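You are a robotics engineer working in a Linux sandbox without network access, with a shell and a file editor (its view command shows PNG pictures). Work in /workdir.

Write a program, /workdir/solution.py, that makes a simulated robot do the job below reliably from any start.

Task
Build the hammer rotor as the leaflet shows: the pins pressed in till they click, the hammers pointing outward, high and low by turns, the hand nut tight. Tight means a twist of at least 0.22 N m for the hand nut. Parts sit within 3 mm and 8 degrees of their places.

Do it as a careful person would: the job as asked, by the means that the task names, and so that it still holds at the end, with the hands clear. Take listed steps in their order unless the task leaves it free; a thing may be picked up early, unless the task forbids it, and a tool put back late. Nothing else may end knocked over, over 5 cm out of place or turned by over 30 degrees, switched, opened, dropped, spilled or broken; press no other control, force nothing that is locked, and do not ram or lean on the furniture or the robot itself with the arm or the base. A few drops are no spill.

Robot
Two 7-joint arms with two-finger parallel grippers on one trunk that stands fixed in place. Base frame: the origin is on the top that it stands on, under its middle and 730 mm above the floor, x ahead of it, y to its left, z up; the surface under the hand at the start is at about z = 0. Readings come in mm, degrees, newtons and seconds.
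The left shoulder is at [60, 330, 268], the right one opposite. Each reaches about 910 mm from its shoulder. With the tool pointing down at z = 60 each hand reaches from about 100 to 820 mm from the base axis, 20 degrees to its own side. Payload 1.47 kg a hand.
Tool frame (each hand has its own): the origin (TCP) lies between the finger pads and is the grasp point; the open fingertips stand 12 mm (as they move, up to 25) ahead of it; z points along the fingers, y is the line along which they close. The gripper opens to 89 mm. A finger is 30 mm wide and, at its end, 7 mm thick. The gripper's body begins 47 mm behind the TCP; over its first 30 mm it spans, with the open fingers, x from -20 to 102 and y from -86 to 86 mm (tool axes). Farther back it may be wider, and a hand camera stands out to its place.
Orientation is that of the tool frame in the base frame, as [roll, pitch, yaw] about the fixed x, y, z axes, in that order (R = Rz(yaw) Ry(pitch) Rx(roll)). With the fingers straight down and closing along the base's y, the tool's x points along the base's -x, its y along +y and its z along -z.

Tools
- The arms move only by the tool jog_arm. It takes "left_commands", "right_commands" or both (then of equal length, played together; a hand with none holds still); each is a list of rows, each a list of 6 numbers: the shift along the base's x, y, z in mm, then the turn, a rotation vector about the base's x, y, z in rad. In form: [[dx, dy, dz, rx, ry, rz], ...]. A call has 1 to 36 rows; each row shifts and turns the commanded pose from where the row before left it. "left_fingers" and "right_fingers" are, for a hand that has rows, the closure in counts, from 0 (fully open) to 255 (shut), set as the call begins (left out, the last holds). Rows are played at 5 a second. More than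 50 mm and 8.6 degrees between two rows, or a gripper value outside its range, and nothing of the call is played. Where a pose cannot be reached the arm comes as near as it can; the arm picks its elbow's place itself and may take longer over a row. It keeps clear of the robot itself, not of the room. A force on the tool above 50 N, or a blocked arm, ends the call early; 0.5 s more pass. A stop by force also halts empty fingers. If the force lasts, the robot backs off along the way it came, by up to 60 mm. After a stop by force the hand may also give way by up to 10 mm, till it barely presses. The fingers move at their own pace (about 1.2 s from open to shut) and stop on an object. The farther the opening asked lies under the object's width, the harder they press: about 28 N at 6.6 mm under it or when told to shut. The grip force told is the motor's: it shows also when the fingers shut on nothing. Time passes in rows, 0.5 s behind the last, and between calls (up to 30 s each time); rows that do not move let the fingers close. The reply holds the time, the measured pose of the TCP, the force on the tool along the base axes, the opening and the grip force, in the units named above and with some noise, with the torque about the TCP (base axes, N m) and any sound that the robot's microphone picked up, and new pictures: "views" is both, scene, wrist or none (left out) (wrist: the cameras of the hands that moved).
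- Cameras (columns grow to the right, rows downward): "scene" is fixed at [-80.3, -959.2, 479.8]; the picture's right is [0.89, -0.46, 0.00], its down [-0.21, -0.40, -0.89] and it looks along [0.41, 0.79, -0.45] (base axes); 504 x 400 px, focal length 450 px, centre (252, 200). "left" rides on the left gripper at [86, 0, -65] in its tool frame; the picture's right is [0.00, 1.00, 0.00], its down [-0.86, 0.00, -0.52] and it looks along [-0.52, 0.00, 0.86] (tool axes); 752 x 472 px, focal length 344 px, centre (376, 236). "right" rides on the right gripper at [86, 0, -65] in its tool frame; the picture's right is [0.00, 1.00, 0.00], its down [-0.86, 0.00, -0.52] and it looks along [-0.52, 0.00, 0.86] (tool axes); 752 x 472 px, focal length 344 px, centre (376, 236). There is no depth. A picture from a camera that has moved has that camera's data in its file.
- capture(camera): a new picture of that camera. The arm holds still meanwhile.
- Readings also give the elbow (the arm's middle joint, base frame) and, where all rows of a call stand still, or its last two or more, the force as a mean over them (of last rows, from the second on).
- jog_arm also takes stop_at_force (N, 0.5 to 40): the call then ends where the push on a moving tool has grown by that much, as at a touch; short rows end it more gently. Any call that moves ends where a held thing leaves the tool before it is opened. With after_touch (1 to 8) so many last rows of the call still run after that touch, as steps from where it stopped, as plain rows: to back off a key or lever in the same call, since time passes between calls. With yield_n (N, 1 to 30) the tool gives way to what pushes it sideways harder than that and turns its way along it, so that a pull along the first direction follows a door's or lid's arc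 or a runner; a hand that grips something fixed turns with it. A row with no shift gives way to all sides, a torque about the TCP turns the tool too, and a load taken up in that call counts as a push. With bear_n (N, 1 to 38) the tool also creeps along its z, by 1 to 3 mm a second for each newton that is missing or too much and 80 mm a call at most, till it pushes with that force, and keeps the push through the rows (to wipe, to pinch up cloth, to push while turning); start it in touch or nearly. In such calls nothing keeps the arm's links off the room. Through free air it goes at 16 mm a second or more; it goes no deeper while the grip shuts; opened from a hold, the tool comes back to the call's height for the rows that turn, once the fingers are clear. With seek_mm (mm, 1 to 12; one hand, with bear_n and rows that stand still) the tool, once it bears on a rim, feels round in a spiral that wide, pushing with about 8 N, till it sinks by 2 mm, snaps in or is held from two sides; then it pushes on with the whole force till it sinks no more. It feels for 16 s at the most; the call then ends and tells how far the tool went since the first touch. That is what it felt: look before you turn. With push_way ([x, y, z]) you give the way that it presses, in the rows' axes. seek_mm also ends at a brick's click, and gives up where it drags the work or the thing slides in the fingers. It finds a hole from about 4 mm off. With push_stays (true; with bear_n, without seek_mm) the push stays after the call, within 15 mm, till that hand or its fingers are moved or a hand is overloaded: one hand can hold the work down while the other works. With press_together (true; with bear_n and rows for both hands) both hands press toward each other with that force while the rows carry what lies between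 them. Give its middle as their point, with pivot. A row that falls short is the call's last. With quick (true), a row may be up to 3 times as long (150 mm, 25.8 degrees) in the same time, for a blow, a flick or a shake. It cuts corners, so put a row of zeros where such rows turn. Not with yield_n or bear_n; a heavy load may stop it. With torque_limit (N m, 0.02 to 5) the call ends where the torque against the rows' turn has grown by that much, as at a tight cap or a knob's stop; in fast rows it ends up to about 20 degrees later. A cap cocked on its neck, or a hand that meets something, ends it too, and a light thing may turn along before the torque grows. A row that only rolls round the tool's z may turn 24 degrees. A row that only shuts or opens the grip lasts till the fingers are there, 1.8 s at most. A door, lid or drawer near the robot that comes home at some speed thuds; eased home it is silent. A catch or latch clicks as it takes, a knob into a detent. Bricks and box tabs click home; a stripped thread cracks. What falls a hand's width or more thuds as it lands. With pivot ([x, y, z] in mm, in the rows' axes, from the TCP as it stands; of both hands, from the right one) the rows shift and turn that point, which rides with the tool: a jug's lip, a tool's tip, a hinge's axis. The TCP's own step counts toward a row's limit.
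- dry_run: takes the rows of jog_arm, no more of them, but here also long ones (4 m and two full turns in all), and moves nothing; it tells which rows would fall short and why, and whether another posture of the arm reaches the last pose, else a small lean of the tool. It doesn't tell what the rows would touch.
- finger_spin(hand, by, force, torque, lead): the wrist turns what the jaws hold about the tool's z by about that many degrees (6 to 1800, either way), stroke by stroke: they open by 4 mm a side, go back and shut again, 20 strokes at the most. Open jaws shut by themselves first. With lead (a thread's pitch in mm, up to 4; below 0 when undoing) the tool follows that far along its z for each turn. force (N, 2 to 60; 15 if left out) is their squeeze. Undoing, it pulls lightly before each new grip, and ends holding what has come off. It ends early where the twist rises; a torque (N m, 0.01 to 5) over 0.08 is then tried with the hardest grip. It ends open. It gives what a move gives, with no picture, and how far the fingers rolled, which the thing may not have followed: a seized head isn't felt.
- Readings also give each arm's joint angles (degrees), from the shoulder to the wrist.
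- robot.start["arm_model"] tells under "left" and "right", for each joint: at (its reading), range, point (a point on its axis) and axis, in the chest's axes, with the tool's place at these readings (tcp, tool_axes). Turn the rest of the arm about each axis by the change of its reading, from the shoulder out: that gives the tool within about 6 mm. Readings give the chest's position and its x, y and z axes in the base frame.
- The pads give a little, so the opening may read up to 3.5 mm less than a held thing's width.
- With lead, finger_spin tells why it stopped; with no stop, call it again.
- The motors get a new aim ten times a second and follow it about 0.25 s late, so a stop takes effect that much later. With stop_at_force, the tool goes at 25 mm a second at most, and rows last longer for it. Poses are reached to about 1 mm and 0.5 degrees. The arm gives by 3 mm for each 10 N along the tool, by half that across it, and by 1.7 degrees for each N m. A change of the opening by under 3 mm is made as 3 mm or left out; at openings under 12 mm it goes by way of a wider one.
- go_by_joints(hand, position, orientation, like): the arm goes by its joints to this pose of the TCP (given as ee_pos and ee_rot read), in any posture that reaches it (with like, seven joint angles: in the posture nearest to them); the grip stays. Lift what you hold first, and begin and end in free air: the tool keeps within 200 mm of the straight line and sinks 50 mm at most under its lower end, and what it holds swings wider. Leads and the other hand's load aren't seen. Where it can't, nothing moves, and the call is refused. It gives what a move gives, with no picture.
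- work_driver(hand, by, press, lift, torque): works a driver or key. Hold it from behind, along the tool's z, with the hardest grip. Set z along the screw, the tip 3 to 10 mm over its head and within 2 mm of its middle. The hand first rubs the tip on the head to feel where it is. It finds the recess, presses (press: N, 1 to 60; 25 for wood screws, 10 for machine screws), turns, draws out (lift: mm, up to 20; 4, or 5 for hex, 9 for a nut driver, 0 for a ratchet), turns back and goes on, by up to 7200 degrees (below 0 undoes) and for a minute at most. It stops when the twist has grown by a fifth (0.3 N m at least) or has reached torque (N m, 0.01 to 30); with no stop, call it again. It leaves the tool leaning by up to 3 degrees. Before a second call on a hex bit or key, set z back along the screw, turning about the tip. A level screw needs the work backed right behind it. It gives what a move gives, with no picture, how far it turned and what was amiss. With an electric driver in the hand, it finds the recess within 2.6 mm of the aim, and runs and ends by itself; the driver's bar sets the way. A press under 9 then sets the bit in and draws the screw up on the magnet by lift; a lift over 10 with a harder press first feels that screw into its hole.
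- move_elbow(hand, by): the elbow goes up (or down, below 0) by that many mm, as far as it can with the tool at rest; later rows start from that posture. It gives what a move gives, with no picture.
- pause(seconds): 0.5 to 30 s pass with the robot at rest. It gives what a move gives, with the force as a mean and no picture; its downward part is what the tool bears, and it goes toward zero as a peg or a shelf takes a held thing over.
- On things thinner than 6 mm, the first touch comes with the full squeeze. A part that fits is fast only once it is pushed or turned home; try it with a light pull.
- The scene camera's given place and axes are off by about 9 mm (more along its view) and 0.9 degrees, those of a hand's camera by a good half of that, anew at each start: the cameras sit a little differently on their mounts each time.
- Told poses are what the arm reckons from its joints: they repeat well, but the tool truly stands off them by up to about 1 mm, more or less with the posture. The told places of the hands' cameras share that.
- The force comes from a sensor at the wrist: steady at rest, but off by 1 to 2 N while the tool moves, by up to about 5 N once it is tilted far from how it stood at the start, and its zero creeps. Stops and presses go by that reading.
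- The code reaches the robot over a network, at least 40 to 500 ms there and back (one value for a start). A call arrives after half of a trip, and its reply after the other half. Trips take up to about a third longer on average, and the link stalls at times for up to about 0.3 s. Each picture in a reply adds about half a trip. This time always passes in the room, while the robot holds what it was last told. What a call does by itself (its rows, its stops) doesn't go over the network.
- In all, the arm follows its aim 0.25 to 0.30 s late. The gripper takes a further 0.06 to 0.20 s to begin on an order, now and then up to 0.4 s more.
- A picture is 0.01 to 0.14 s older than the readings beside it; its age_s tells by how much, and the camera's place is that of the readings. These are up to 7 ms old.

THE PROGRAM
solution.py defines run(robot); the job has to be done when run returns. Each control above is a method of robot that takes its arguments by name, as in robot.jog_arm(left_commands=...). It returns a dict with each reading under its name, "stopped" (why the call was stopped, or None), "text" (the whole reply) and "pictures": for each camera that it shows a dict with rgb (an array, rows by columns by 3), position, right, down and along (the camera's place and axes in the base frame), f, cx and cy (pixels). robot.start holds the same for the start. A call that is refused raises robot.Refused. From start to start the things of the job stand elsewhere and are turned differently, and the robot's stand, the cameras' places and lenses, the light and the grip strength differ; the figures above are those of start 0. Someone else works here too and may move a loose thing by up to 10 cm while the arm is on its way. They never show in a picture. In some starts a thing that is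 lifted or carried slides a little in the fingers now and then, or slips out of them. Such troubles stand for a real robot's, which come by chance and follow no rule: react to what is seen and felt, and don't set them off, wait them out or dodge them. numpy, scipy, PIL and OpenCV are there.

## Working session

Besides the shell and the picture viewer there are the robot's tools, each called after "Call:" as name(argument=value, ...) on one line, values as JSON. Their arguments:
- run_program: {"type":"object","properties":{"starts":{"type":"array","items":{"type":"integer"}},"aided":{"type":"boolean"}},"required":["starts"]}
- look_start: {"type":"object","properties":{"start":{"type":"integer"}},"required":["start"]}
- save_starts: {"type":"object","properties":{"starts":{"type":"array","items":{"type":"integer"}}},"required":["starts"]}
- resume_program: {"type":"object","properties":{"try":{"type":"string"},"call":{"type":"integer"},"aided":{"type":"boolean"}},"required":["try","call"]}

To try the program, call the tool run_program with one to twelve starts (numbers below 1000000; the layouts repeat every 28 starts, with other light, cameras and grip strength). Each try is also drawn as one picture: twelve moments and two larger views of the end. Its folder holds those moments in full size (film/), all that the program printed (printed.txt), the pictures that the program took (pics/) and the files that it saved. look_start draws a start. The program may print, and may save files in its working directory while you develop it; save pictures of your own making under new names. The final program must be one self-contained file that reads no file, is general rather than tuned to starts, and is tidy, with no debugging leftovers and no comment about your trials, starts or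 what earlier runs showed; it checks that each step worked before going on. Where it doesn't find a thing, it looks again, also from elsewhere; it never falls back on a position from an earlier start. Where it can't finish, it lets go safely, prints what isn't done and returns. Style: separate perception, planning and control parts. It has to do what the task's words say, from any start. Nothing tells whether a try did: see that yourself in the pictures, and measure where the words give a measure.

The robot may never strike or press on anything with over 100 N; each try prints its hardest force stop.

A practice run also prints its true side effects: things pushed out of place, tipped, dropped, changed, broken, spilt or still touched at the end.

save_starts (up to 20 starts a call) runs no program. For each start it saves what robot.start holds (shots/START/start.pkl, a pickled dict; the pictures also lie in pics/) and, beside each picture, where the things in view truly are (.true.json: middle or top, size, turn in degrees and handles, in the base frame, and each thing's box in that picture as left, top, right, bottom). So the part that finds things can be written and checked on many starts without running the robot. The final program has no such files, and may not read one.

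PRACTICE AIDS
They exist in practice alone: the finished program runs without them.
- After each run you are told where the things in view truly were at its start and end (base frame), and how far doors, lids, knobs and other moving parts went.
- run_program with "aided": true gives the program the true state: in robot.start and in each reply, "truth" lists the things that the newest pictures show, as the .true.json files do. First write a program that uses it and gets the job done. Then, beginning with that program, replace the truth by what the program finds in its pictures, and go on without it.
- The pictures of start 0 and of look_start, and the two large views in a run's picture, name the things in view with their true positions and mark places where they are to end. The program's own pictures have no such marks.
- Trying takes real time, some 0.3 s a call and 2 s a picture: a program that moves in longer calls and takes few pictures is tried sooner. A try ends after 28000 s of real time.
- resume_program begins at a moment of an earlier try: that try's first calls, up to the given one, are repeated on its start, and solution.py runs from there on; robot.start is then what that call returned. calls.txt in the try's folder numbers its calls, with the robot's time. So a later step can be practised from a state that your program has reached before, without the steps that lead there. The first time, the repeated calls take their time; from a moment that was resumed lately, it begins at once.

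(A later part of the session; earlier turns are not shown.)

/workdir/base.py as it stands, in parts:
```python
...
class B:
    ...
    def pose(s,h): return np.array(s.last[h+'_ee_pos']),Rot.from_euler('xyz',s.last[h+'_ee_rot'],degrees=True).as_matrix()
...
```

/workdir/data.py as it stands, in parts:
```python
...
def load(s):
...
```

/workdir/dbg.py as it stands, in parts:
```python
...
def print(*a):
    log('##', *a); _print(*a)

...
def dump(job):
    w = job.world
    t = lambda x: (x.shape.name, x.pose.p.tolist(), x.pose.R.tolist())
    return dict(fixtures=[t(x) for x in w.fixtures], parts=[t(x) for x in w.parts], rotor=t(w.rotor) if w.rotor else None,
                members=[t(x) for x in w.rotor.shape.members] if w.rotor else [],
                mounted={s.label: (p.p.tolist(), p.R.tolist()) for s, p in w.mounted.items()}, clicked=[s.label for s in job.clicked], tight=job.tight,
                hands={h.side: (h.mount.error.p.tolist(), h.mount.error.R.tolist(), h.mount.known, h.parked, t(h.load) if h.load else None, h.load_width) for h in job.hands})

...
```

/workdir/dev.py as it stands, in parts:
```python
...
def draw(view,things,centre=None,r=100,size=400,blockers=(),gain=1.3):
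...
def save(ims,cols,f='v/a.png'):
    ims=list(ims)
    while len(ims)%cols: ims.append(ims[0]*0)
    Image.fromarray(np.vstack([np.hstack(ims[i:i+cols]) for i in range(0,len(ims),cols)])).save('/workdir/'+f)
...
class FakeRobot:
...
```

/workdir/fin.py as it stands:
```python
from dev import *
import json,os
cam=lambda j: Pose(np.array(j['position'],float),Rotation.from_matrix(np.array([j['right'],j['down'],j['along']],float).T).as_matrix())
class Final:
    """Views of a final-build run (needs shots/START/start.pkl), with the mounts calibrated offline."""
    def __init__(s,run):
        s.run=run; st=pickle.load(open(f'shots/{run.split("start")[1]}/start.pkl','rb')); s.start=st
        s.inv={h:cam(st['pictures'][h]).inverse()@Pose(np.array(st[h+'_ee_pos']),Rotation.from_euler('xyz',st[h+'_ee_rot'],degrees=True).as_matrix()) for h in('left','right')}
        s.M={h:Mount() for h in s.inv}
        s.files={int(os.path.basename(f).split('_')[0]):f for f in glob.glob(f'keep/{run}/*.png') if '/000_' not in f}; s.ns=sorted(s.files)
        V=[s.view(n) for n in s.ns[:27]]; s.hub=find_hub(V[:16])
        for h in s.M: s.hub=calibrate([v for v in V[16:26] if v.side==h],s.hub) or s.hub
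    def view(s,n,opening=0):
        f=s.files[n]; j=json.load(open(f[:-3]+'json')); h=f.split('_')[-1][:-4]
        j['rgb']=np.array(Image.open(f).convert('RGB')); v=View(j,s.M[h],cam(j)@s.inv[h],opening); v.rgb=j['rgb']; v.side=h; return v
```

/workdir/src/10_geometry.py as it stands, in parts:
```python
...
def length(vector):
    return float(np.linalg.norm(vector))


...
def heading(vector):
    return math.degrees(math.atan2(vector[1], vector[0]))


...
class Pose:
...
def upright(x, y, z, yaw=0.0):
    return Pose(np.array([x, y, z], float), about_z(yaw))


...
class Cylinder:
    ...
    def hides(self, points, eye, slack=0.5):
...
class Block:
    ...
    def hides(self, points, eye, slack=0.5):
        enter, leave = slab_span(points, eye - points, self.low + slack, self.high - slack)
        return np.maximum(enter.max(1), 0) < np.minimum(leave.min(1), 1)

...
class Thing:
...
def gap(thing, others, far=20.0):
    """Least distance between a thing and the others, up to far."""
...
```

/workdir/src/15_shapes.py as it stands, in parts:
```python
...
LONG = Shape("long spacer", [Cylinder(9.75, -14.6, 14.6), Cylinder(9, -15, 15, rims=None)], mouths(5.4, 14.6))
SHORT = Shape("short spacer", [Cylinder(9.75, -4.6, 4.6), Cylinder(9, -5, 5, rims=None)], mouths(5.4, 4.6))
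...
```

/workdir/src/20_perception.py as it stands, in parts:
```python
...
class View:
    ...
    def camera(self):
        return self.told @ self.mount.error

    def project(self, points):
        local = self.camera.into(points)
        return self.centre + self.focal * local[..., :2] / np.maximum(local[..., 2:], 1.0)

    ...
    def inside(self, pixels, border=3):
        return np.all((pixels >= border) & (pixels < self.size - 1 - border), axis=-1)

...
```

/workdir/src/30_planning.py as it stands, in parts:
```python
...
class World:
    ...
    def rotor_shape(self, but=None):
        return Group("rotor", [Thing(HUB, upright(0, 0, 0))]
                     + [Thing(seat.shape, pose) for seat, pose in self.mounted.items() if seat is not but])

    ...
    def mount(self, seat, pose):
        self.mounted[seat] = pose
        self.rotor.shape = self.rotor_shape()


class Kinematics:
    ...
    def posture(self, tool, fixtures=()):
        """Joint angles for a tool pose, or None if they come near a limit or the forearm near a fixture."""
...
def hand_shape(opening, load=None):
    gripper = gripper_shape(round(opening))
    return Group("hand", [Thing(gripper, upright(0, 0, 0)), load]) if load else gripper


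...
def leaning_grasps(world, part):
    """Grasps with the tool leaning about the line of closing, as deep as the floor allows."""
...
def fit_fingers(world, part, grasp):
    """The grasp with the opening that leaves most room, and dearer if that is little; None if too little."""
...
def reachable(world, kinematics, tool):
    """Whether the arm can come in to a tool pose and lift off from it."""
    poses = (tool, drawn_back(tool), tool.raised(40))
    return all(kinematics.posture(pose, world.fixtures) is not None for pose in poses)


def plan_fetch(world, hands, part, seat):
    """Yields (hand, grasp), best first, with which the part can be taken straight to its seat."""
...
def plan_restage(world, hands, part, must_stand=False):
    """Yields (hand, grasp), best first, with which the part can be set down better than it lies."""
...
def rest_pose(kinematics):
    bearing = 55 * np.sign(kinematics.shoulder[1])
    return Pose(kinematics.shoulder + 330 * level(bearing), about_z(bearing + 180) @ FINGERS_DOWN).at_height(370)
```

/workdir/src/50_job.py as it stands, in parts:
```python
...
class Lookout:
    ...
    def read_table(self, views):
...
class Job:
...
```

```bash
cd /workdir && sed -n '1,472p' src/30_planning.py
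```

```text
# ======================================================================================
# Planning: what stands where, the order of work, reach, grasps and routes
# ======================================================================================

PIN_FOOT = 6.0
NUT_TRAVEL = 9.0
NUT_PITCH = 1.5
HOVER = 70.0
LIFT = 30.0
PUSH = 50

# What parts lie on, and the fingertips may come close to; widened, since heights are known better than places.
FLOORS = {shape: Shape("floor", [solid.widened(2) for solid in shape.solids])
          for shape in (BOARD, RAILS, PEDESTAL, FLANGE)}


@dataclass(eq=False)
class Seat:
    """A place on the rotor for one part, in the hub's frame."""
    shape: Shape
    pose: Pose
    label: str


def leaflet_steps():
    """The seats of each step of the leaflet; hammers lie high and low by turns."""
    def on_pin(k, shape, foot, label, outward=0.0):
        x, y, _ = (PIN_CIRCLE + outward) * level(90 * k)
        return Seat(shape, upright(x, y, foot - shape.bottom, 90 * k), f"{label} {k + 1}")

    steps = [[], [], [], []]
    for k in range(4):
        lower, upper = (SHORT, LONG) if k % 2 else (LONG, SHORT)
        shelf = FLANGE_TOP + 2 * lower.top
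        steps[0].append(on_pin(k, PIN, PIN_FOOT, "pin"))
        steps[1].append(on_pin(k, lower, FLANGE_TOP, "lower spacer"))
        steps[2].append(on_pin(k, HAMMER, shelf, "hammer", HAMMER_HOLE))
        steps[3].append(on_pin(k, upper, shelf + 2 * HAMMER.top, "upper spacer"))
    foot = BOSS_TOP
    for shape in (DISC, WASHER, NUT):
        steps.append([Seat(shape, upright(0, 0, foot - shape.bottom), shape.name)])
        foot += 2 * shape.top
    return [sorted(step, key=lambda seat: seat.pose.p[2]) for step in steps]


class World:
    """What is known to stand on the table."""

    def __init__(self, shoulders):
        self.body = [Thing(TRUNK, upright(0, 0, 0))] + [Thing(ARM_FOOT, upright(x, y, 0)) for x, y, _ in shoulders]
        self.fixtures = list(self.body)
        self.parts = []
        self.mounted = {}
        self.rotor = None
        self.table = None
        self.doubts = []
        self.failed_poses = []

    def things(self, but=()):
        return [thing for thing in (*self.fixtures, *self.parts, self.rotor) if thing and thing not in but]

    def floors(self):
        return [Thing(FLOORS[thing.shape], thing.pose)
                for thing in self.fixtures + [Thing(FLANGE, self.rotor.pose)] if thing.shape in FLOORS]

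    def obstacles(self, but=()):
        """Everything but the floors."""
        above_flange = [Thing(SPINDLE, part.pose) if part.shape is HUB else part for part in members([self.rotor])]
        return [thing for thing in self.things([self.rotor, *but]) if thing.shape not in FLOORS] + above_flange

    def loose(self, shape):
        return [part for part in self.parts if part.shape is shape]

    def floor_gap(self, thing):
        return min(thing.surface()[:, 2].min(), gap(thing, self.floors()))

    def missing(self, shape):
        return PART_COUNTS[shape] - len(self.loose(shape)) - sum(seat.shape is shape for seat in self.mounted)

    def askew(self, limit=5.0):
        """The seats of the hammers that point off outward by more than the limit."""
        return [seat for seat, pose in self.mounted.items()
                if seat.shape is HAMMER and abs(wrap(pose.yaw - seat.pose.yaw)) > limit]

    def has_failed(self, hand, tool):
        """Whether the work at a tool pose much like this one was refused or went wrong."""
        return any(other is hand and length(pose.p - tool.p) < 15 and np.sum(pose.R * tool.R) > 1 + 2 * math.cos(0.3)
                   for other, pose in self.failed_poses)

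    def rotor_shape(self, but=None):
        return Group("rotor", [Thing(HUB, upright(0, 0, 0))]
                     + [Thing(seat.shape, pose) for seat, pose in self.mounted.items() if seat is not but])

    def rotor_without(self, seat):
        return Thing(self.rotor_shape(but=seat), self.rotor.pose)

    def mount(self, seat, pose):
        self.mounted[seat] = pose
        self.rotor.shape = self.rotor_shape()


class Kinematics:
    """Model of one arm, for postures with the elbow up."""

    def __init__(self, model, chest):
        self.zero, self.limits = np.radians(model["at"]), np.array(model["range"], float)
        self.points, self.axes = chest.out(model["point"]), np.array([unit(chest.R @ axis) for axis in model["axis"]])
        self.tool = chest @ Pose(np.array(model["tcp"]), np.array(model["tool_axes"]).T)
        self.shoulder = self.points[0]

    def chain(self, angles):
        """The tool's pose and each joint's place and axis at joint angles in rad."""
        link, points, axes = upright(0, 0, 0), [], []
        for point, axis, angle in zip(self.points, self.axes, angles - self.zero):
            points.append(link.out(point))
            axes.append(link.R @ axis)
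            R = turn(axis * angle)
            link = link @ Pose(point - R @ point, R)
        return link @ self.tool, np.array(points), np.array(axes)

    def elbow(self, tool):
        return self.chain(np.radians(self.solve(tool)[0]))[1][3]

    def bearing(self, point):
        return heading(point - self.shoulder)

    def radius(self, point):
        return length((point - self.shoulder)[:2])

    def solve(self, tool):
        """Joint angles for a tool pose, and whether they reach it."""
        side, bearing = np.sign(self.axes[0, 2]), self.bearing(tool.out([0, 0, -240]))
        angles = np.radians([side * bearing, -5, 0, 120, 0, 65, side * wrap(bearing - tool.yaw)])
        for _ in range(25):
            pose, points, axes = self.chain(angles)
            miss = np.concatenate([(tool.p - pose.p) / 300, cv2.Rodrigues(tool.R @ pose.R.T)[0].ravel()])
            if np.abs(miss).max() < 2e-3:
                break
            slopes = np.vstack([np.cross(axes, pose.p - points).T / 300, axes.T]) * [1, 1, 0, 1, 1, 1, 1]
            step = slopes.T @ np.linalg.solve(slopes @ slopes.T + 1e-3 * np.eye(6), miss)
            angles += step * min(1.0, 0.5 / np.abs(step).max())
        angles = np.degrees(angles)
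        angles[6] = wrap(angles[6])
        return angles, np.abs(miss).max() < 2e-3

    def posture(self, tool, fixtures=()):
        """Joint angles for a tool pose, or None if they come near a limit or the forearm near a fixture."""
        angles, reached = self.solve(tool)
        margins = np.array([10, 5, 0, 2, 10, 10, 14])
        if (not reached or angles[3] < 33 or abs(angles[4]) > 100 or angles[5] < 12
                or np.any(angles < self.limits[:, 0] + margins) or np.any(angles > self.limits[:, 1] - margins)):
            return None
        points = self.chain(np.radians(angles))[1]
        links = np.vstack([np.linspace(points[3], points[4], 8), tool.out([[0, 0, -250], [0, 0, -200]])])
        clear = [links[:, 2].min()] + [thing.distance(links).min() for thing in fixtures if thing.shape is LEAFLET]
        return angles if min(clear) > 85 else None

    def roll_between(self, start, goal):
        """Swing of the tool's axis, and the roll about it that keeps the last joint off its ends."""
        lean = swing(start.R[:, 2], goal.R[:, 2])
        roll = heading(((turn(lean) @ start.R).T @ goal.R)[:, 0])
        change = self.solve(goal)[0] - self.solve(start)[0]
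        wanted = np.sign(self.axes[6] @ self.tool.R[:, 2]) * (change[6] - change[0])
        return lean, wanted + wrap(roll - wanted)


def line(start, goal, step=40.0):
    """Poses on the straight way from start to goal, one for each row."""
    twist = twist_between(start, goal)
    count = max(1, math.ceil(length(twist[:3]) / step), math.ceil(length(twist[3:]) / 0.1))
    return [start.twisted(twist * k / count) for k in range(1, count + 1)]


def sweep(kinematics, start, goal, round_shoulder):
    """Poses from start to goal, straight or on an arc round the shoulder, rolling the way the wrist allows."""
    lean, roll = kinematics.roll_between(start, goal)
    ends = np.array([[kinematics.radius(pose.p), kinematics.bearing(pose.p), pose.p[2]] for pose in (start, goal)])
    way = length(goal.p - start.p) + round_shoulder * 0.3 * ends[:, 0].max() * math.radians(np.ptp(ends[:, 1]))
    count = max(1, math.ceil(way / 42), math.ceil(math.hypot(roll, math.degrees(length(lean))) / 8.2))
    poses = []
    for share in np.arange(1, count + 1) / count:
        radius, bearing, z = ends[0] + share * (ends[1] - ends[0])
        place = (np.append((kinematics.shoulder + radius * level(bearing))[:2], z) if round_shoulder
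                 else start.p + share * (goal.p - start.p))
        poses.append(Pose(place, turn(lean * share) @ start.R @ about_z(roll * share)))
    return poses


def drawn_back(tool, by=HOVER):
    return tool @ upright(0, 0, -by)


def hand_shape(opening, load=None):
    gripper = gripper_shape(round(opening))
    return Group("hand", [Thing(gripper, upright(0, 0, 0)), load]) if load else gripper


def overhead(hand, tool):
    """The height of the TCP at which the hand and its load pass over every loose thing, wherever it stands."""
    return SHAFT_TOP + 14 - (hand.surface @ tool.R[2]).min()


def route(world, kinematics, start, goal, hand, back=0.0):
    """A free way for a hand shape: so far back along the tool, up as far as needed, across, and down; or None."""
    things, clear = world.things(), drawn_back(start, back)
    at_start, at_clear, at_goal = (gap(Thing(hand, pose), things, 13) for pose in (start, clear, goal))
    room = min(at_start, max(at_clear, 3), at_goal) - 1
    low = max(overhead(hand, pose) for pose in (start, goal))
    heights = [low] + [z for z in (210, 270, 330, 380) if z > low]
    for height, round_shoulder in itertools.product(heights, (False, True)):
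        first, last = (pose.at_height(max(pose.p[2], height)) for pose in (clear, goal))
        across = sweep(kinematics, first, last, round_shoulder)
        poses = (line(start, clear) if back else []) + (line(clear, first) if height > clear.p[2] + 1 else [])
        poses += across + line(last, goal, 25)
        fine = (pose for a, b in zip([start] + poses, poses) for pose in line(a, b, 22))
        if (all(gap(Thing(hand, pose), things, 15) >= room for pose in fine)
                and all(kinematics.posture(pose, world.fixtures) is not None for pose in across[::-2])):
            return poses
    return None


def routes(world, kinematics, start, goal, hand):
    """Yields a free way that begins upward, and for a leaning tool one that begins by backing out."""
    backs = (0, HOVER) if start.tilt > 8 else (0,)
    return filter(None, (route(world, kinematics, start, goal, hand, back) for back in backs))


def side_up(shape, pose):
    """The same resting pose with the part's z upward, where both its faces are alike."""
    flip = pose.R[2, 2] < 0 and shape not in ONE_WAY_UP
    return Pose(pose.p, pose.R @ about_x(180)) if flip else pose


# Width of each part between the pads, and how far below its top the fingertips reach.
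GRIPS = {PIN: (10, 28), LONG: (19.5, 17), SHORT: (19.5, 8), HAMMER: (22, 6.5),
         DISC: (35.5, 12), WASHER: (34, 6), NUT: (40, 11)}
FLOOR_ROOM = 1.2


@dataclass(eq=False)
class Grasp:
    """A tool pose on a part; inhand is the part's pose in the tool frame."""
    tool: Pose
    inhand: Pose
    width: float
    cost: float = 0.0
    opening: float = 0.0

    @property
    def hover(self):
        return drawn_back(self.tool)

    @property
    def in_and_out(self):
        """The way from the hover to the part, and away with it."""
        return [self.tool, self.tool.raised(LIFT), self.hover.raised(LIFT), self.hover.raised(2 * LIFT)]


def straight_grasps(part):
    """Grasps from the part's upper face, from which it can go straight onto the rotor."""
    shape, pose = part.shape, side_up(part.shape, part.pose)
    if pose.R[2, 2] < math.cos(math.radians(75 if shape is DISC else 50)):
        return
    width, depth = GRIPS[shape]
    if shape is HAMMER:
        choices = [(pose @ upright(0, 0, 0, end), -9, lean, yaw)
                   for end in (0, 180) for lean in (0, 13, 24) for yaw in (0, 180)]
    elif pose.tilt > 12:
        uphill = pose @ upright(0, 0, 0, heading(pose.R[2]))
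        choices = [(uphill, shift, 0, yaw) for shift in (0, 4, 7) for yaw in (0, 180)]
    else:
        choices = [(pose @ upright(0, 0, 0, yaw), shift, 0, 0) for yaw in range(0, 360, 15) for shift in (0, -8, 8)]
    for (frame, shift, lean, yaw), lift in itertools.product(choices, (0, 1.3 + max(depth - 2 * shape.top, 0))):
        tips = Pose(np.array([shift, 0, shape.top - depth + lift]), about_y(lean) @ about_z(yaw) @ FINGERS_DOWN)
        tool = drawn_back(frame @ tips, fingertip(width))
        inhand = tool.inverse() @ (frame if shape is HAMMER else pose)
        yield Grasp(tool, inhand, width, 3 * lift + lean / 3 + 0.8 * abs(shift))


def closing_lines(shape, pose):
    """Yields the level lines along which a part can be pinched: direction, width and points of contact."""
    axis, solid = pose.R[:, 2], shape.solids[0]
    if shape is HAMMER:
        for k in range(3):
            if abs(pose.R[2, k]) < 0.3:
                spans = [[0] if j == k else np.linspace(-1, 1, 7) * min(solid.high[j], 8) for j in range(3)]
                contacts = list(itertools.product(*spans))
                yield from ((side * pose.R[:, k], 2 * solid.high[k], contacts) for side in (1, -1))
        return
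    spine = np.linspace(solid.z0, solid.z1, 41)[:, None] * UP
    if pose.tilt < 5:
        yield from ((level(yaw), GRIPS[shape][0], spine) for yaw in range(0, 360, 15))
        return
    yield from ((side * unit(np.cross(axis, UP)), GRIPS[shape][0], spine) for side in (1, -1))
    if pose.tilt > 80:
        yield from ((side * level(heading(axis)), 2 * shape.top, circle(0.7 * solid.radius, 16)[0]) for side in (1, -1))


def leaning_grasps(world, part):
    """Grasps with the tool leaning about the line of closing, as deep as the floor allows."""
    shape, pose = part.shape, side_up(part.shape, part.pose)
    floors = [thing for thing in world.floors() if thing.distance(pose.p) < 70]
    for closing, width, contacts in closing_lines(shape, pose):
        contacts, tip, slender = pose.out(contacts), fingertip(width), shape is PIN and width < PIN.top
        sideways = unit(np.cross(closing, UP))
        plumb = np.column_stack([-sideways, closing, np.cross(closing, sideways)])
        tips = np.array(list(itertools.product(np.linspace(-PAD_HALF_WIDTH, PAD_HALF_WIDTH, 13),
                                               np.array([-1, 1]) * (width / 2 + 5), [tip, tip - 6])))
        for lean in range(-55, 56, 5):
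            R, grasps = plumb @ about_y(lean), []
            for shift in (-20, 0, 20) if slender else range(-12, 13, 3):
                lag = PAD_HALF_WIDTH * np.sign(R[2, 0]) * R[:, 0] * (slender and pose.tilt > 45 and abs(lean) > 15)
                tool = Pose(contacts.mean(0) + shift * sideways + lag - tip * R[:, 2], R)
                sinks = np.arange(8, -12, -0.5) if shape is not DISC else np.array([5.5 - 15.5 * abs(R[2, 0])])
                trials = tool.out(tips) - sinks[:, None, None] * UP
                room = np.min([trials[..., 2]] + [floor.distance(trials) for floor in floors], axis=(0, 2))
                tool = tool.raised(-sinks[np.argmax(room > FLOOR_ROOM)])
                x, _, z = tool.into(contacts).T
                held = np.clip(np.minimum(PAD_HALF_WIDTH - np.abs(x), tip - z) / 3, 0, 1).mean()
                held *= 11 if slender else 1
                if held > 0.3 and room.max() > FLOOR_ROOM:
                    cost = 25 * (1 - min(held, 0.8)) + (lean / 20) ** 2 + abs(shift) / 50
                    grasps.append(Grasp(tool, tool.inverse() @ pose, width, cost))
            yield from dict.fromkeys(grasps[:1] + sorted(grasps, key=lambda grasp: grasp.cost)[:1] + grasps[-1:])


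def fit_fingers(world, part, grasp):
    """The grasp with the opening that leaves most room, and dearer if that is little; None if too little."""
    if world.floor_gap(Thing(hand_shape(grasp.width), grasp.tool)) < FLOOR_ROOM - 0.5:
        return None
    obstacles, options = world.obstacles([part]), []
    for play in (8.0, 4.0):
        hand = hand_shape(min(grasp.width + 2 * play, WIDEST))
        room = min(gap(Thing(hand, drawn_back(grasp.tool, back)), obstacles, 12) for back in (0, 25, HOVER))
        room *= world.floor_gap(Thing(hand, grasp.tool)) > FLOOR_ROOM - 0.5
        options.append((min(room, 1.5 * play), play))
        if room > 6:
            break
    room, play = max(options)
    if room <= 2:
        return None
    return replace(grasp, cost=grasp.cost + 12 - room, opening=min(grasp.width + 2 * play, WIDEST))


def with_room(world, part, options):
    """Yields the (cost, hand, grasp, ...) options that the fingers fit, cheapest first, without their cost."""
    fitted = []
    for cost, hand, grasp, *rest in sorted(options, key=lambda option: option[0]) + [(math.inf, None, None)]:
        fitted.sort(key=lambda option: option[0])
        while fitted and fitted[0][0] <= cost:
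            yield fitted.pop(0)[1:]
        if grasp and not world.has_failed(hand, grasp.tool) and (roomy := fit_fingers(world, part, grasp)):
            fitted.append((cost + roomy.cost - grasp.cost, hand, roomy, *rest))


def entry_height(seat):
    """How far above its seat a part first meets the rotor."""
    tip = {PIN: FLANGE_TOP, DISC: SHAFT_TOP, WASHER: SHAFT_TOP, NUT: SHAFT_TOP}.get(seat.shape, PIN_FOOT + 2 * PIN.top)
    return tip - (seat.pose.p[2] + seat.shape.bottom)


def tool_at_seat(world, seat, spin, inhand):
    return world.rotor.pose @ seat.pose @ upright(0, 0, 0, spin) @ inhand.inverse()


def over_seat(tool, seat):
    """The tool pose from which the seat is looked at, with the part above the top of the rotor."""
    return tool.raised(SHAFT_TOP + 16 - (seat.pose.p[2] + seat.shape.bottom))


def choose_spin(world, hand, seat, inhand, wrist):
    """The turn of a held part about its axis that suits the hand best at the seat; None if none does."""
    kinematics, shape, options = hand.kinematics, hand_shape(GRIPS[seat.shape][0] + 10), []
    for spin in range(0, 360, {HAMMER: 360, DISC: 90}.get(seat.shape, 10)):
        tool = tool_at_seat(world, seat, spin, inhand)
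        if (angles := kinematics.posture(tool, world.fixtures)) is not None:
            outward = world.rotor.pose.R @ (seat.pose.p * [1, 1, 0]) / PIN_CIRCLE
            cost = abs(angles[6] - wrist) / 100 + max(abs(angles[6]) - 125, 0) / 8 - 2 * outward @ tool.R[:, 0]
            options.append((cost + 3 * world.has_failed(hand, tool), spin, tool))
    best = (math.inf, None)
    for cost, spin, tool in sorted(options, key=lambda option: option[0]):
        if cost >= best[0]:
            break
        room = gap(Thing(shape, tool.raised(3)), world.things(), 4) * (lowest(shape, tool) > 10)
        cost += 4 - room
        if room > 2 and cost < best[0] and kinematics.posture(over_seat(tool, seat), world.fixtures) is not None:
            best = (cost, spin)
    return best[1]


def reachable(world, kinematics, tool):
    """Whether the arm can come in to a tool pose and lift off from it."""
    poses = (tool, drawn_back(tool), tool.raised(40))
    return all(kinematics.posture(pose, world.fixtures) is not None for pose in poses)


def plan_fetch(world, hands, part, seat):
    """Yields (hand, grasp), best first, with which the part can be taken straight to its seat."""
    options, grasps = [], straight_grasps(part)
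    if part.shape is PIN and part.pose.tilt > 45:
        grasps = [grasp for grasp in leaning_grasps(world, part)
                  if grasp.inhand.R[2, 2] < -0.6 and grasp.inhand.into([0, 0, fingertip(grasp.width)])[2] > -15]
    for hand, grasp in itertools.product(hands, grasps):
        if (angles := hand.kinematics.posture(grasp.tool, world.fixtures)) is not None:
            reach = max(hand.kinematics.radius(thing.pose.p) for thing in (part, world.rotor))
            strain = abs(angles[6]) / 90 + max(abs(angles[6]) - 110, 0) / 5 + max(reach - 500, 0) / 15 + 3 * hand.parked
            options.append((grasp.cost + strain, hand, grasp, angles[6]))
    refused = dict.fromkeys(hands, 0)
    for hand, grasp, wrist in with_room(world, part, options):
        if (refused[hand] < 6 and not world.has_failed(hand, grasp.tool)
                and reachable(world, hand.kinematics, grasp.tool)):
            if choose_spin(world, hand, seat, grasp.inhand, wrist) is not None:
                yield hand, grasp
            else:
                refused[hand] += 1


# How far from upright a part may be let go and still come to rest on its face.
TIPPING = {SHORT: 40, HAMMER: 25, WASHER: 40, NUT: 30, DISC: 5, LONG: 0, PIN: 0}


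class Release(NamedTuple):
    """A way to set a held part down: the tool's lean, the part's height, and whether it ends upright."""
    cost: float
    lean: float
    height: float
    stands: bool


def releases(shape, inhand, width, leeway=0.0):
    """The best release that leaves a held part upright, and the best that does not; with leeway it may topple."""
    fingers, options = finger_shape(width).surface, {True: [], False: []}
    exact = math.degrees(math.atan2(inhand.R[0, 2], -inhand.R[2, 2]))
    for lean in (*range(-55, 56, 5), wrap(exact, 180)):
        R = FINGERS_DOWN @ about_y(lean)
        pose = side_up(shape, Pose(np.zeros(3), R @ inhand.R))
        stands = pose.R[2, 2] > 0 and pose.tilt < TIPPING[shape] + 1.5
        if abs(lean) <= 56 and (stands or pose.tilt > 86 or leeway):
            foot = -pose.out(shape.surface)[:, 2].min()
            fall = max(0.0, 0.8 - ((fingers - inhand.p) @ R[2]).min() - foot)
            if fall < leeway + (3.0 if TIPPING[shape] or not stands else 0.8):
                cost = 2 * fall + (lean / 25) ** 2 + (pose.tilt / 10 if stands else 109 - pose.tilt / 10)
                options[stands].append(Release(cost, lean, foot + fall, stands))
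    return [min(ways) for ways in options.values() if ways]


def free_spots(world, kinematics, shape, near, but=()):
    """Places with room to set a part down and to take it up again, the handiest first."""
    if shape is PIN:
        for rack in (thing for thing in world.fixtures if thing.shape is SOCKETS):
            for point in rack.pose.out([(x, y, BOARD_TOP) for x, y in SOCKET_PLACES]):
                if all(part.distance(point + 20 * UP) > 8 for part in world.parts if part not in but):
                    yield point
        return
    points = np.append(kinematics.shoulder[:2], 0) + grid(560, 20)
    points = points[(points[:, 0] > 190) & (np.linalg.norm(points[:, :2] - kinematics.shoulder[:2], axis=1) > 270)]
    room = np.full(len(points), 90.0)
    for thing in world.things(but):
        if thing.shape is BOARD:
            beyond = (np.abs(thing.pose.into(points)[:, :2]) - BOARD.solids[0].high[:2]).max(1)
            points[beyond < 0, 2] = BOARD_TOP
            room = np.minimum(room, np.abs(beyond) + 15)
        else:
            room = np.minimum(room, thing.distance(points * [1, 1, 0] + 14 * UP) - 40 * (thing is world.rotor))
    cost = np.linalg.norm(points - near, axis=1) + 0.5 * np.linalg.norm(points - world.rotor.pose.p, axis=1) - 6 * room
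    taken = []
    for k in np.argsort(cost):
        point = points[k]
        if (room[k] > shape.extent + 28 and all(length(point - other) > 45 for other in taken)
                and (point[2] > 0 or world.table.is_bare(point, shape.extent + 15))):
            taken.append(point)
            yield point
```

```bash
cd /workdir && python3 - <<'E'
import json
for s in (354,355):
  for c in ('left','right','scene'):
    j=json.load(open(f'shots/{s}/pics/000_{c}.true.json'))
    L=j if isinstance(j,list) else j.get('things',j)
    print(s,c,[(t.get('centre') or t.get('middle')) for t in L if 'short' in t['name']])
E
ls keep/042_start355/*.png | sed 's#.*/##;s/.png//;s/_left/l/;s/_right/r/' | sort -n | head -190 | tr '\n' ' '; cat src/40_control.py | sed -n '/^class Crew/,/^def reach_in/p'; sed -n '/^def plan_views/,$p' src/30_planning.py
```

```text
354 left [[307.0, 125.0, 10.0], [209.0, 319.0, 10.0], [225.0, 161.0, 13.0]]
354 right [[307.0, 125.0, 10.0], [209.0, 319.0, 10.0], [225.0, 161.0, 13.0]]
354 scene [[307.0, 125.0, 10.0], [209.0, 319.0, 10.0], [225.0, 161.0, 13.0]]
355 left []
355 right []
355 scene []
000_scene 000l 000r 009r 013r 016r 020r 024r 027r 031r 035r 042l 046l 049l 053l 057l 060l 064l 068l 073l 077l 081l 084l 088l 096r 100r 104r 107r 111r 119l 126l 134l 137l 144l 152l 156l 162l 171l 174l 181l 189l 209r 215r 221r 243r 257r 261r 264r 268r 271r 274r 278r 281r 285r 288r 291r 294r 297r 302l 306l 309l 312l 315l 318l 321l 324l 332r 338r 344r 350l 357l 362l 368r 380r 387r 392r 395r 401r 409r 414l 421l 427l 433r 441r 447r 451r 457r 464r 468r 480r 486r 491r 496l 508l 514l 519l 527r 539r 545r 551r 575r 578r 581r 585r 588r 591r 594r 598r 601r 604r 608r 611r 614r 617r 622l 625l 628l 631l 634l 637l 640l 643l 656r 660r 663r 668r 672r 675r 679r 683r 686r 689r 692r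 695r 698r 701r 706l 710l 713l 716l 719l 722l 725l 729l 743r 747r 750r 756r 760r 763r 766r 770r 773r 776r 779r 782r 785r 788r 793l 797l 800l 804l 807l 810l 813l 816l 830r 834r 838r 843r 847r 850r 853r 857r 860r 863r 866r 869r 872r 875r 880l 884l 888l 891l 894l 897l 900l 903l 919r 923r class Crew:
    """Both hands. One works at a time, on planned routes, while the other rests out of its way."""

    def __init__(self, robot):
        self.hands = [Hand(robot, side) for side in ("right", "left")]
        self.world = World([hand.kinematics.shoulder for hand in self.hands])

    def nearest_first(self, point):
        return sorted(self.hands, key=lambda hand: hand.kinematics.radius(point) + 80 * hand.parked)

    def unwind(self, hand):
        """Lifts the hand over everything and brings its arm into the resting posture."""
        rest = rest_pose(hand.kinematics)
        hand.move(hand.aim.at_height(rest.p[2]))
        with suppress(Mishap):
            hand.go_by_joints(rest)
            hand.parked = True

    def playable_route(self, hand, goal, opening, onward):
        shape = hand_shape(hand.opening if opening is None else opening, hand.load)
        ways = routes(self.world, hand.kinematics, hand.aim, goal, shape)
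        return next((poses for poses in ways if hand.can_play(poses, onward)), None)

    def travel(self, hand, goal, opening=None, onward=()):
        """Takes the hand to the goal; False if there is no way there, or on to the onward poses."""
        hand.raise_elbow()
        if hand.elbow_drift() > 130 and not hand.load:
            self.unwind(hand)
        poses = self.playable_route(hand, goal, opening, onward)
        if poses is None and not hand.parked and not hand.load:
            self.unwind(hand)
            poses = self.playable_route(hand, goal, opening, onward)
        if poses and (not hand.play(poses, opening) or length(hand.pose.p - goal.p) > 5):
            raise Mishap(f"the {hand.side} arm did not arrive: {hand.stopped or 'it fell short'}")
        return bool(poses)

    def park(self, hand):
        if not hand.parked and not self.travel(hand, rest_pose(hand.kinematics)):
            raise Mishap(f"the {hand.side} arm has no way to its resting place")
        hand.parked = True

    def go(self, hand, goal, opening=None, onward=()):
        """Like travel, once the other arm is out of the way."""
        for other in self.hands:
            if other is not hand:
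                self.park(other)
        return self.travel(hand, goal, opening, onward)

    def look_from(self, hand, poses):
        """A view from each of the poses that the arm can get to."""
        return [hand.look() for pose in poses if self.go(hand, pose, None if hand.load else 0)]


def reach_in(hand, tool):
def plan_views(world, kinematics, point, distance, count, slant=30, skew=0):
    """Up to count tool poses from which the hand camera sees a point, from sides as different as can be."""
    options, hand = [], hand_shape(WIDEST)
    for bearing in range(0, 360, 20):
        for extra, lean in ((0, 0), (0, 20), (15, 0), (20, -25)):
            camera = point + distance * about_z(bearing) @ about_y(slant + extra) @ UP
            R = about_z(bearing + 180 + skew) @ about_y(lean) @ FINGERS_DOWN
            tool = Pose(camera - R @ HAND_CAMERA, R)
            angles = kinematics.posture(tool, world.fixtures)
            if (angles is not None and abs(angles[6]) < 150 and gap(Thing(hand, tool), world.things(), 25) > 22
                    and not any(thing.hides([point + 10 * UP], camera)[0] for thing in world.fixtures)):
                options.append((bearing, angles[6], extra + abs(lean), tool))
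                break
    chosen = []
    while options and len(chosen) < count:
        best = max(options, key=lambda option: min([abs(wrap(option[0] - other[0])) for other in chosen] + [110])
                   - option[2] - abs(option[1]) / 10)
        chosen.append(best)
        options.remove(best)
    return [option[3] for option in sorted(chosen, key=lambda option: option[1])]


def survey_poses(kinematics, second_look):
    """Tool poses, high above everything, from which one hand sees its half of the table."""
    first = ((330, 590, 0, 22), (500, 520, 0, 22), (330, 330, 0, 22), (500, 260, 0, 22),
             (640, 190, 60, 0), (575, 135, 90, 22), (490, 60, 0, 22), (290, 90, 0, 22))
    second = ((280, 680, -20, 5), (440, 620, -40, 10), (580, 400, -70, 10), (390, 400, 0, 5),
              (430, 160, 80, 10), (540, 10, 130, 5), (330, 170, 10, 5), (270, 0, 30, 5))
    side = np.sign(kinematics.shoulder[1])
    for x, y, yaw, lean in second if second_look else first:
        R = about_z(180 + side * yaw) @ about_y(lean) @ FINGERS_DOWN
        yield Pose(np.array([x, side * y, 440.0]) - R @ HAND_CAMERA, R)


def rest_pose(kinematics):
    bearing = 55 * np.sign(kinematics.shoulder[1])
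    return Pose(kinematics.shoulder + 330 * level(bearing), about_z(bearing + 180) @ FINGERS_DOWN).at_height(370)
```

```bash
cd /workdir && cat > t70.py <<'E'
from fin import *
F=Final('042_start355'); job=Job(FakeRobot(F.start)); w=job.world
for h in job.hands: h.aim=h.pose=rest_pose(h.kinematics)
w.rotor=Thing(w.rotor_shape(),F.hub); job.lookout.read_table([F.view(n) for n in F.ns[:16]])
show=lambda: print([(p.shape.name[:2],p.pose.p.round().tolist(),round(p.pose.tilt)) for p in w.parts if p.shape in (SHORT,LONG)])
show(); print([(t.shape.name,t.pose.p.round().tolist(),round(t.pose.yaw)) for t in w.fixtures])
for s in job.seats[:5]: w.mount(s,s.pose)
job.lookout.read_table([F.view(n) for n in F.ns if 256<n<325]); show()
for s in job.seats[:15]: w.mount(s,s.pose)
job.lookout.read_table([F.view(n) for n in F.ns if 574<n<644]); show()
job.lookout.read_table([F.view(n) for n in F.ns if 655<n<730]); show()
pickle.dump(([(t.shape.name,t.pose.p,t.pose.R) for t in w.fixtures[3:]],[(t.shape.name,t.pose.p,t.pose.R) for t in w.parts],(w.rotor.pose.p,w.rotor.pose.R)),open('v/w355.pkl','wb'))
c=np.array([144,313,5.]); ims=[]
for lo,hi in((0,70),(256,325),(574,644),(655,730)):
    V=[F.view(n) for n in F.ns if lo<n<hi]; V=sorted((v for v in V if v.inside(v.project(c),30) and not v.fingers.hides([c],v.camera.p)[0]),key=lambda v:length(v.camera.p-c))
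    ims+=[draw(V[0],[],c,90,380)]
save(ims,4)
E
time python3 t70.py
```

```text
[('lo', [438.0, 287.0, 23.0], 0), ('sh', [253.0, 327.0, 13.0], 0), ('sh', [172.0, 284.0, 13.0], 0), ('sh', [55.0, 169.0, 5.0], 0), ('lo', [489.0, 215.0, 9.0], 90), ('lo', [460.0, 103.0, 10.0], 90), ('sh', [112.0, 205.0, 5.0], 0), ('lo', [451.0, 396.0, 10.0], 90)]
[('trunk', [0.0, 0.0, 0.0], 0), ('arm foot', [60.0, -330.0, 0.0], 0), ('arm foot', [60.0, 330.0, 0.0], 0), ('board', [315.0, 250.0, 0.0], 0), ('sockets', [315.0, 250.0, 0.0], 0), ('board', [323.0, -354.0, 0.0], 1), ('rails', [323.0, -354.0, 0.0], 1), ('pedestal', [323.0, -354.0, 0.0], 1), ('leaflet', [534.0, -59.0, 0.0], -1)]
[('lo', [438.0, 287.0, 23.0], 0), ('sh', [141.0, 294.0, 5.0], 0), ('sh', [172.0, 283.0, 13.0], 0), ('sh', [55.0, 169.0, 5.0], 0), ('lo', [451.0, 396.0, 9.0], 90), ('lo', [490.0, 215.0, 9.0], 90), ('lo', [460.0, 103.0, 10.0], 90)]
[('sh', [144.0, 313.0, 5.0], 0)]
[('sh', [144.0, 312.0, 5.0], 0)]
real	1m8.480s
user	1m8.909s
sys	0m0.697s
```

View /workdir/v/a.png

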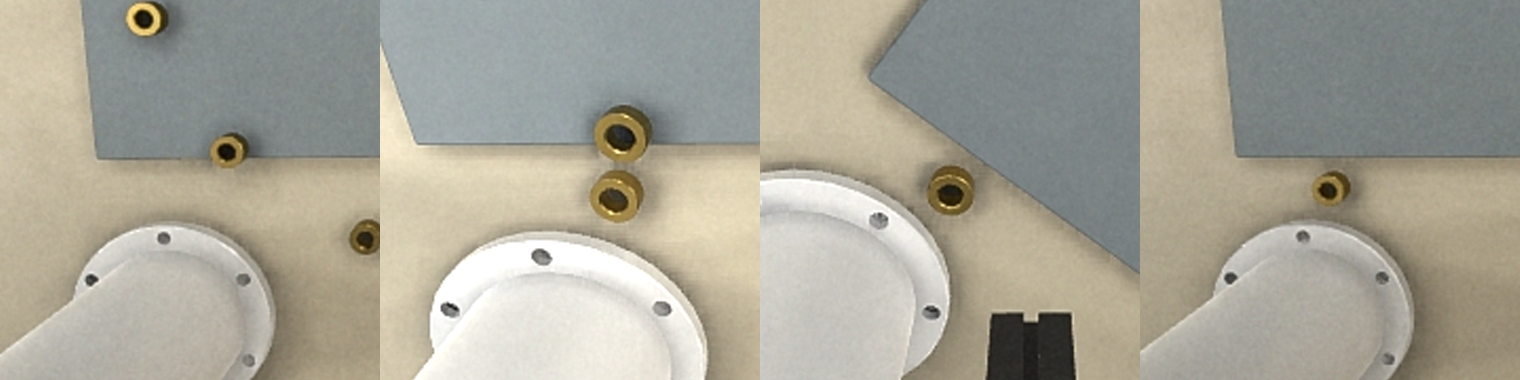

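```bash
cd /workdir && cat > t71.py <<'E'
from dev import *
st=pickle.load(open('shots/355/start.pkl','rb')); job=Job(FakeRobot(st)); w=job.world
for h in job.hands: h.aim=h.pose=rest_pose(h.kinematics)
N={v.name:v for v in list(globals().values()) if isinstance(v,Shape)}
fx,ps,ro=pickle.load(open('v/w355.pkl','rb')); w.fixtures+=[Thing(N[n],Pose(p,R)) for n,p,R in fx]; w.rotor=Thing(w.rotor_shape(),Pose(*ro))
for s in job.seats[:15]: w.mount(s,s.pose)
class T:
    is_bare=lambda *a:True
    bears=lambda *a:True
w.table=T(); seat=job.seats[15]
if __name__=='__main__':
  for xy in ((141,294),(144,313)):
    p=Thing(SHORT,upright(*xy,5)); w.parts=[p]
    G=list(leaning_grasps(w,p)); Gf=[f for g in G if (f:=fit_fingers(w,p,g))]
    print(xy,len(G),len(Gf),[(h.side,sum(reachable(w,h.kinematics,g.tool) for g in Gf)) for h in job.hands])
    print('fetch',len(list(plan_fetch(w,job.hands,p,seat))))
    for h,g in itertools.islice(plan_restage(w,job.hands,p),30): print(h.side,g.tool.p,'lean',round(g.tool.tilt),'to',round(heading(-g.tool.R[:,2])),'x',round(heading(g.tool.R[:,0])),'cost %.1f'%g.cost,'gap body %.1f'%gap(Thing(hand_shape(g.opening),g.tool),w.body),h.kinematics.posture(g.tool).round())
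E
time python3 t71.py; grep -n "" runs/042_start355/calls.txt | awk -F: '$1>520 && $1<640' | awk '{printf "%s %s %s; ",$1,$2,$4}' | sed 's/[0-9]*://g;s/jog_arm/j/g;s/dry_run/D/g'; sed -n '/def can_play/,/def play/p' src/40_control.py
```

```text
(141, 294) 1130 39 [('right', 32), ('left', 5)]
fetch 0
right [145.22 292.87  28.8 ] lean 10 to -15 x -15 cost 20.8 gap body 5.3 [79. 44.  0. 88. 13. 48. 86.]
left [143.12 292.78  31.13] lean 35 to -30 x -30 cost 21.4 gap body 3.5 [ 27. -16.   0. 174.  -2.  57.  -1.]
left [143.36 293.37  31.13] lean 35 to -15 x -15 cost 21.9 gap body 3.0 [ 19. -16.   0. 174.   3.  57.   2.]
right [143.12 292.78  31.13] lean 35 to -30 x -30 cost 21.4 gap body 3.5 [74. 42.  0. 95. 51. 46. 66.]
right [144.05 292.24  29.82] lean 15 to -30 x -30 cost 22.9 gap body 5.5 [79. 42.  0. 93. 21. 43. 93.]
right [144.4  293.09  29.82] lean 15 to -15 x -15 cost 23.5 gap body 5.0 [78. 44.  0. 87. 20. 49. 80.]
right [143.36 293.37  31.13] lean 35 to -15 x -15 cost 21.9 gap body 3.0 [72. 48.  0. 84. 42. 58. 61.]
left [144.11 292.2   30.81] lean 30 to -30 x -30 cost 26.1 gap body 2.3 [ 27. -24.   0. 178.  -2.  56.  -1.]
right [143.26 292.69  30.66] lean 20 to -30 x -30 cost 25.9 gap body 3.5 [78. 41.  0. 94. 29. 42. 86.]
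right [143.52 293.32  30.66] lean 20 to -15 x -15 cost 26.9 gap body 2.4 [77. 45.  0. 87. 26. 51. 74.]
right [144.11 292.2   30.81] lean 30 to -30 x -30 cost 26.1 gap body 2.3 [75. 42.  0. 95. 44. 44. 72.]
left [145.71 291.28  31.13] lean 35 to -30 x -30 cost 25.7 gap body 4.8 [ 27. -16.   0. 173.  -2.  57.  -1.]
left [146.26 292.59  31.13] lean 35 to -15 x -15 cost 26.2 gap body 4.3 [ 19. -16.   0. 173.   3.  57.   2.]
right [145.02 291.68  30.82] lean 25 to -30 x -30 cost 27.0 gap body 4.1 [76. 41.  0. 95. 37. 43. 79.]
right [145.48 292.8   30.82] lean 25 to -15 x -15 cost 28.1 gap body 3.0 [75. 45.  0. 86. 32. 53. 69.]
right [145.71 291.28  31.13] lean 35 to -30 x -30 cost 25.7 gap body 4.8 [73. 42.  0. 95. 51. 46. 66.]
right [146.03 291.1   30.31] lean 45 to -30 x 150 cost 26.0 gap body 3.0 [  70.   44.    0.   95.   62.   52. -125.]
right [149.22 285.78  28.44] lean 55 to -45 x 135 cost 23.0 gap body 7.2 [  69.   41.    0.  105.   87.   48. -137.]
right [146.26 292.59  31.13] lean 35 to -15 x -15 cost 26.2 gap body 4.3 [72. 48.  0. 84. 42. 58. 60.]
right [146.61 292.5   30.31] lean 45 to -15 x 165 cost 26.6 gap body 2.4 [  68.   51.    0.   81.   51.   65. -126.]
right [147.23 287.77  30.31] lean 45 to -45 x 135 cost 28.6 gap body 2.7 [  73.   39.    0.  104.   76.   40. -125.]
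right [151.07 288.19  28.44] lean 55 to -30 x 150 cost 17.0 gap body 12.1 [  66.   47.    0.   93.   70.   60. -133.]
right [148.28 286.72  29.69] lean 50 to -45 x 135 cost 25.2 gap body 6.5 [  71.   40.    0.  104.   82.   44. -131.]
right [148.63 289.6   30.31] lean 45 to -30 x 150 cost 25.4 gap body 6.0 [  70.   44.    0.   95.   62.   52. -125.]
right [146.16 288.84  29.69] lean 50 to -45 x 135 cost 27.9 gap body 3.9 [  71.   40.    0.  104.   82.   44. -131.]
right [152.23 290.99  28.44] lean 55 to -15 x 165 cost 17.8 gap body 11.2 [  65.   56.    0.   77.   57.   73. -131.]
right [149.91 288.85  29.69] lean 50 to -30 x 150 cost 20.6 gap body 10.6 [  68.   45.    0.   94.   66.   56. -129.]
right [149.51 291.72  30.31] lean 45 to -15 x 165 cost 25.9 gap body 5.4 [  68.   51.    0.   81.   50.   66. -126.]
right [147.31 290.35  29.69] lean 50 to -30 x 150 cost 22.9 gap body 8.9 [  68.   46.    0.   94.   66.   56. -129.]
right [150.94 291.34  29.69] lean 50 to -15 x 165 cost 21.2 gap body 10.0 [  66.   53.    0.   79.   54.   69. -129.]
(144, 313) 1094 21 [('right', 14), ('left', 3)]
fetch 0
left [146.36 312.37  31.13] lean 35 to -15 x -15 cost 22.0 gap body 3.0 [ 14. -17.   0. 174.  -1.  58.  -1.]
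right [147.4  312.09  29.82] lean 15 to -15 x -15 cost 24.4 gap body 4.0 [78. 48.  0. 81. 19. 52. 81.]
right [146.36 312.37  31.13] lean 35 to -15 x -15 cost 22.0 gap body 3.0 [72. 51.  0. 78. 41. 60. 63.]
left [149.26 311.59  31.13] lean 35 to -15 x -15 cost 26.4 gap body 4.1 [ 14. -16.   0. 174.  -1.  57.  -1.]
left [149.44 313.    31.13] lean 35 to 0 x 0 cost 28.4 gap body 2.0 [  5. -17.   0. 174.   3.  57.   2.]
right [148.48 311.8   30.82] lean 25 to -15 x -15 cost 29.0 gap body 2.1 [75. 49.  0. 80. 31. 55. 71.]
right [149.26 311.59  31.13] lean 35 to -15 x -15 cost 26.4 gap body 4.1 [72. 51.  0. 78. 41. 61. 63.]
right [149.44 313.    31.13] lean 35 to 0 x 0 cost 28.4 gap body 2.0 [71. 60.  0. 62. 34. 74. 57.]
right [154.07 307.19  28.44] lean 55 to -30 x 150 cost 23.6 gap body 5.4 [  67.   50.    0.   88.   69.   61. -131.]
right [155.23 309.99  28.44] lean 55 to -15 x 165 cost 18.7 gap body 10.3 [  65.   60.    0.   70.   57.   75. -129.]
right [152.91 307.85  29.69] lean 50 to -30 x 150 cost 26.6 gap body 4.6 [  68.   48.    0.   89.   65.   57. -127.]
right [152.51 310.72  30.31] lean 45 to -15 x 165 cost 27.9 gap body 3.5 [  68.   55.    0.   75.   50.   67. -124.]
right [150.31 309.35  29.69] lean 50 to -30 x 150 cost 29.0 gap body 2.8 [  69.   49.    0.   89.   65.   57. -127.]
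right [153.94 310.34  29.69] lean 50 to -15 x 165 cost 22.0 gap body 9.2 [  67.   57.    0.   73.   53.   71. -126.]
right [151.04 311.11  29.69] lean 50 to -15 x 165 cost 24.8 gap body 7.0 [  67.   57.    0.   73.   53.   71. -126.]
right [151.47 308.69  28.44] lean 55 to -30 x 150 cost 29.6 gap body 3.6 [  67.   50.    0.   88.   69.   60. -131.]
right [152.33 310.77  28.44] lean 55 to -15 x 165 cost 25.4 gap body 7.7 [  65.   60.    0.   71.   57.   75. -129.]
521 1136.9 j; 522 1138.0 j; 523 1138.6 D; 524 1141.2 j; 525 1142.2 j; 526 1144.1 move_elbow; 527 1144.6 D; 528 1151.0 j; 529 1152.0 j; 530 1152.6 D; 531 1156.6 j; 532 1157.7 j; 533 1158.2 D; 534 1162.3 j; 535 1163.4 j; 536 1172.2 D; 537 1175.6 j; 538 1176.7 j; 539 1178.6 move_elbow; 540 1179.0 D; 541 1181.1 j; 542 1182.2 j; 543 1182.6 D; 544 1185.1 j; 545 1186.2 j; 546 1186.8 D; 547 1188.9 j; 548 1189.9 j; 549 1190.5 D; 550 1193.3 j; 551 1194.3 j; 552 1194.9 D; 553 1196.9 j; 554 1198.0 j; 555 1198.5 D; 556 1202.0 j; 557 1203.1 j; 558 1203.6 D; 559 1205.6 j; 560 1206.7 j; 561 1207.2 D; 562 1211.0 j; 563 1211.4 D; 564 1214.1 j; 565 1215.1 j; 566 1215.6 D; 567 1217.6 j; 568 1218.7 j; 569 1219.1 D; 570 1221.6 j; 571 1222.7 j; 572 1223.1 D; 573 1225.2 j; 574 1226.2 j; 575 1226.7 D; 576 1229.4 j; 577 1230.5 j; 578 1231.0 D; 579 1233.0 j; 580 1234.1 j; 581 1234.5 D; 582 1238.0 j; 583 1239.0 j; 584 1239.5 D; 585 1241.6 j; 586 1242.6 j; 587 1262.9 D; 588 1266.5 j; 589 1268.6 move_elbow; 590 1269.0 D; 591 1269.9 D; 592 1272.6 D; 593 1277.0 D; 594 1278.1 D; 595 1279.1 D; 596 1279.8 D; 597 1283.8 j; 598 1284.9 j; 599 1286.7 move_elbow; 600 1287.1 D; 601 1291.2 j; 602 1292.2 j; 603 1292.7 D; 604 1296.8 j; 605 1297.8 j; 606 1299.2 move_elbow; 607 1299.8 D; 608 1307.8 j; 609 1310.0 j; 610 1311.1 j; 611 1313.3 move_elbow; 612 1313.7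 D; 613 1317.7 j; 614 1318.8 j; 615 1319.3 D; 616 1323.3 j; 617 1324.4 j; 618 1333.9 D; 619 1337.2 j; 620 1338.2 j; 621 1340.0 move_elbow; 622 1340.3 D; 623 1342.4 j; 624 1343.4 j; 625 1343.9 D; 626 1346.3 j; 627 1347.3 j; 628 1347.9 D; 629 1349.9 j; 630 1350.9 j; 631 1351.5 D; 632 1354.1 j; 633 1355.1 j; 634 1355.6 D; 635 1357.8 j; 636 1358.8 j; 637 1359.3 D; 638 1362.8 j; 639 1363.8 j;     def can_play(self, poses, onward=()):
        """Asks the robot whether the arm can follow the poses, and go on to the onward ones."""
        sparse = poses[::-(len(poses) // (35 - len(onward)) + 1)][::-1] + list(onward)
        return "fall short" not in self.ask("dry_run", **{f"{self.side}_commands": self.rows(sparse)})["text"]

    def move(self, goal, step=25.0, **options):
        return self.play(line(self.aim, goal, step), **options)

    def feel_to(self, goal, force, speed=20.0):
        """Moves until the push has grown by that force; returns whether it touched something."""
        return not self.move(goal, max(speed / 5, length(goal.p - self.aim.p) / 35), stop_at_force=force)

    def above(self, tool):
        return self.pose.p[2] - tool.p[2]

    def set_opening(self, opening):
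        self.jog([[0.0] * 6], opening)

    def look(self):
        reply = self.jog([[0.0] * 6], views="wrist")
        return View(reply["pictures"][self.side], self.mount, self.pose, self.opening)

    def held(self):
        """The load in the base frame, as a list of one thing or none."""
        return [Thing(self.load.shape, self.pose @ self.load.pose)] if self.load else []

    def holds(self, *shapes):
        return bool(self.load) and self.load.shape in shapes

    def elbow_drift(self):
        """How far the elbow has drifted to a side and so lies lower than the plans assume."""
        return self.kinematics.elbow(self.pose)[2] - self.elbow[2]

    def raise_elbow(self):
        if (drift := self.elbow_drift()) > 70:
            with suppress(Mishap):
                self.read(self.ask("move_elbow", hand=self.side, by=float(drift - 10)))

    def go_by_joints(self, goal):
        """Goes to a pose in free air, and into the posture that the plans assume."""
        self.read(self.ask("go_by_joints", hand=self.side, position=goal.p.tolist(),
                           orientation=Rotation.from_matrix(goal.R).as_euler("xyz", degrees=True).tolist(),
                           like=self.kinematics.solve(goal)[0].tolist()))
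        self.aim = goal
        self.follow_reading(0.3)


class Crew:
    """Both hands. One works at a time, on planned routes, while the other rests out of its way."""

    def __init__(self, robot):
        self.hands = [Hand(robot, side) for side in ("right", "left")]
        self.world = World([hand.kinematics.shoulder for hand in self.hands])

    def nearest_first(self, point):
        return sorted(self.hands, key=lambda hand: hand.kinematics.radius(point) + 80 * hand.parked)

    def unwind(self, hand):
        """Lifts the hand over everything and brings its arm into the resting posture."""
        rest = rest_pose(hand.kinematics)
        hand.move(hand.aim.at_height(rest.p[2]))
        with suppress(Mishap):
            hand.go_by_joints(rest)
            hand.parked = True

    def playable_route(self, hand, goal, opening, onward):
real	1m22.428s
user	1m22.558s
sys	0m0.040s
```

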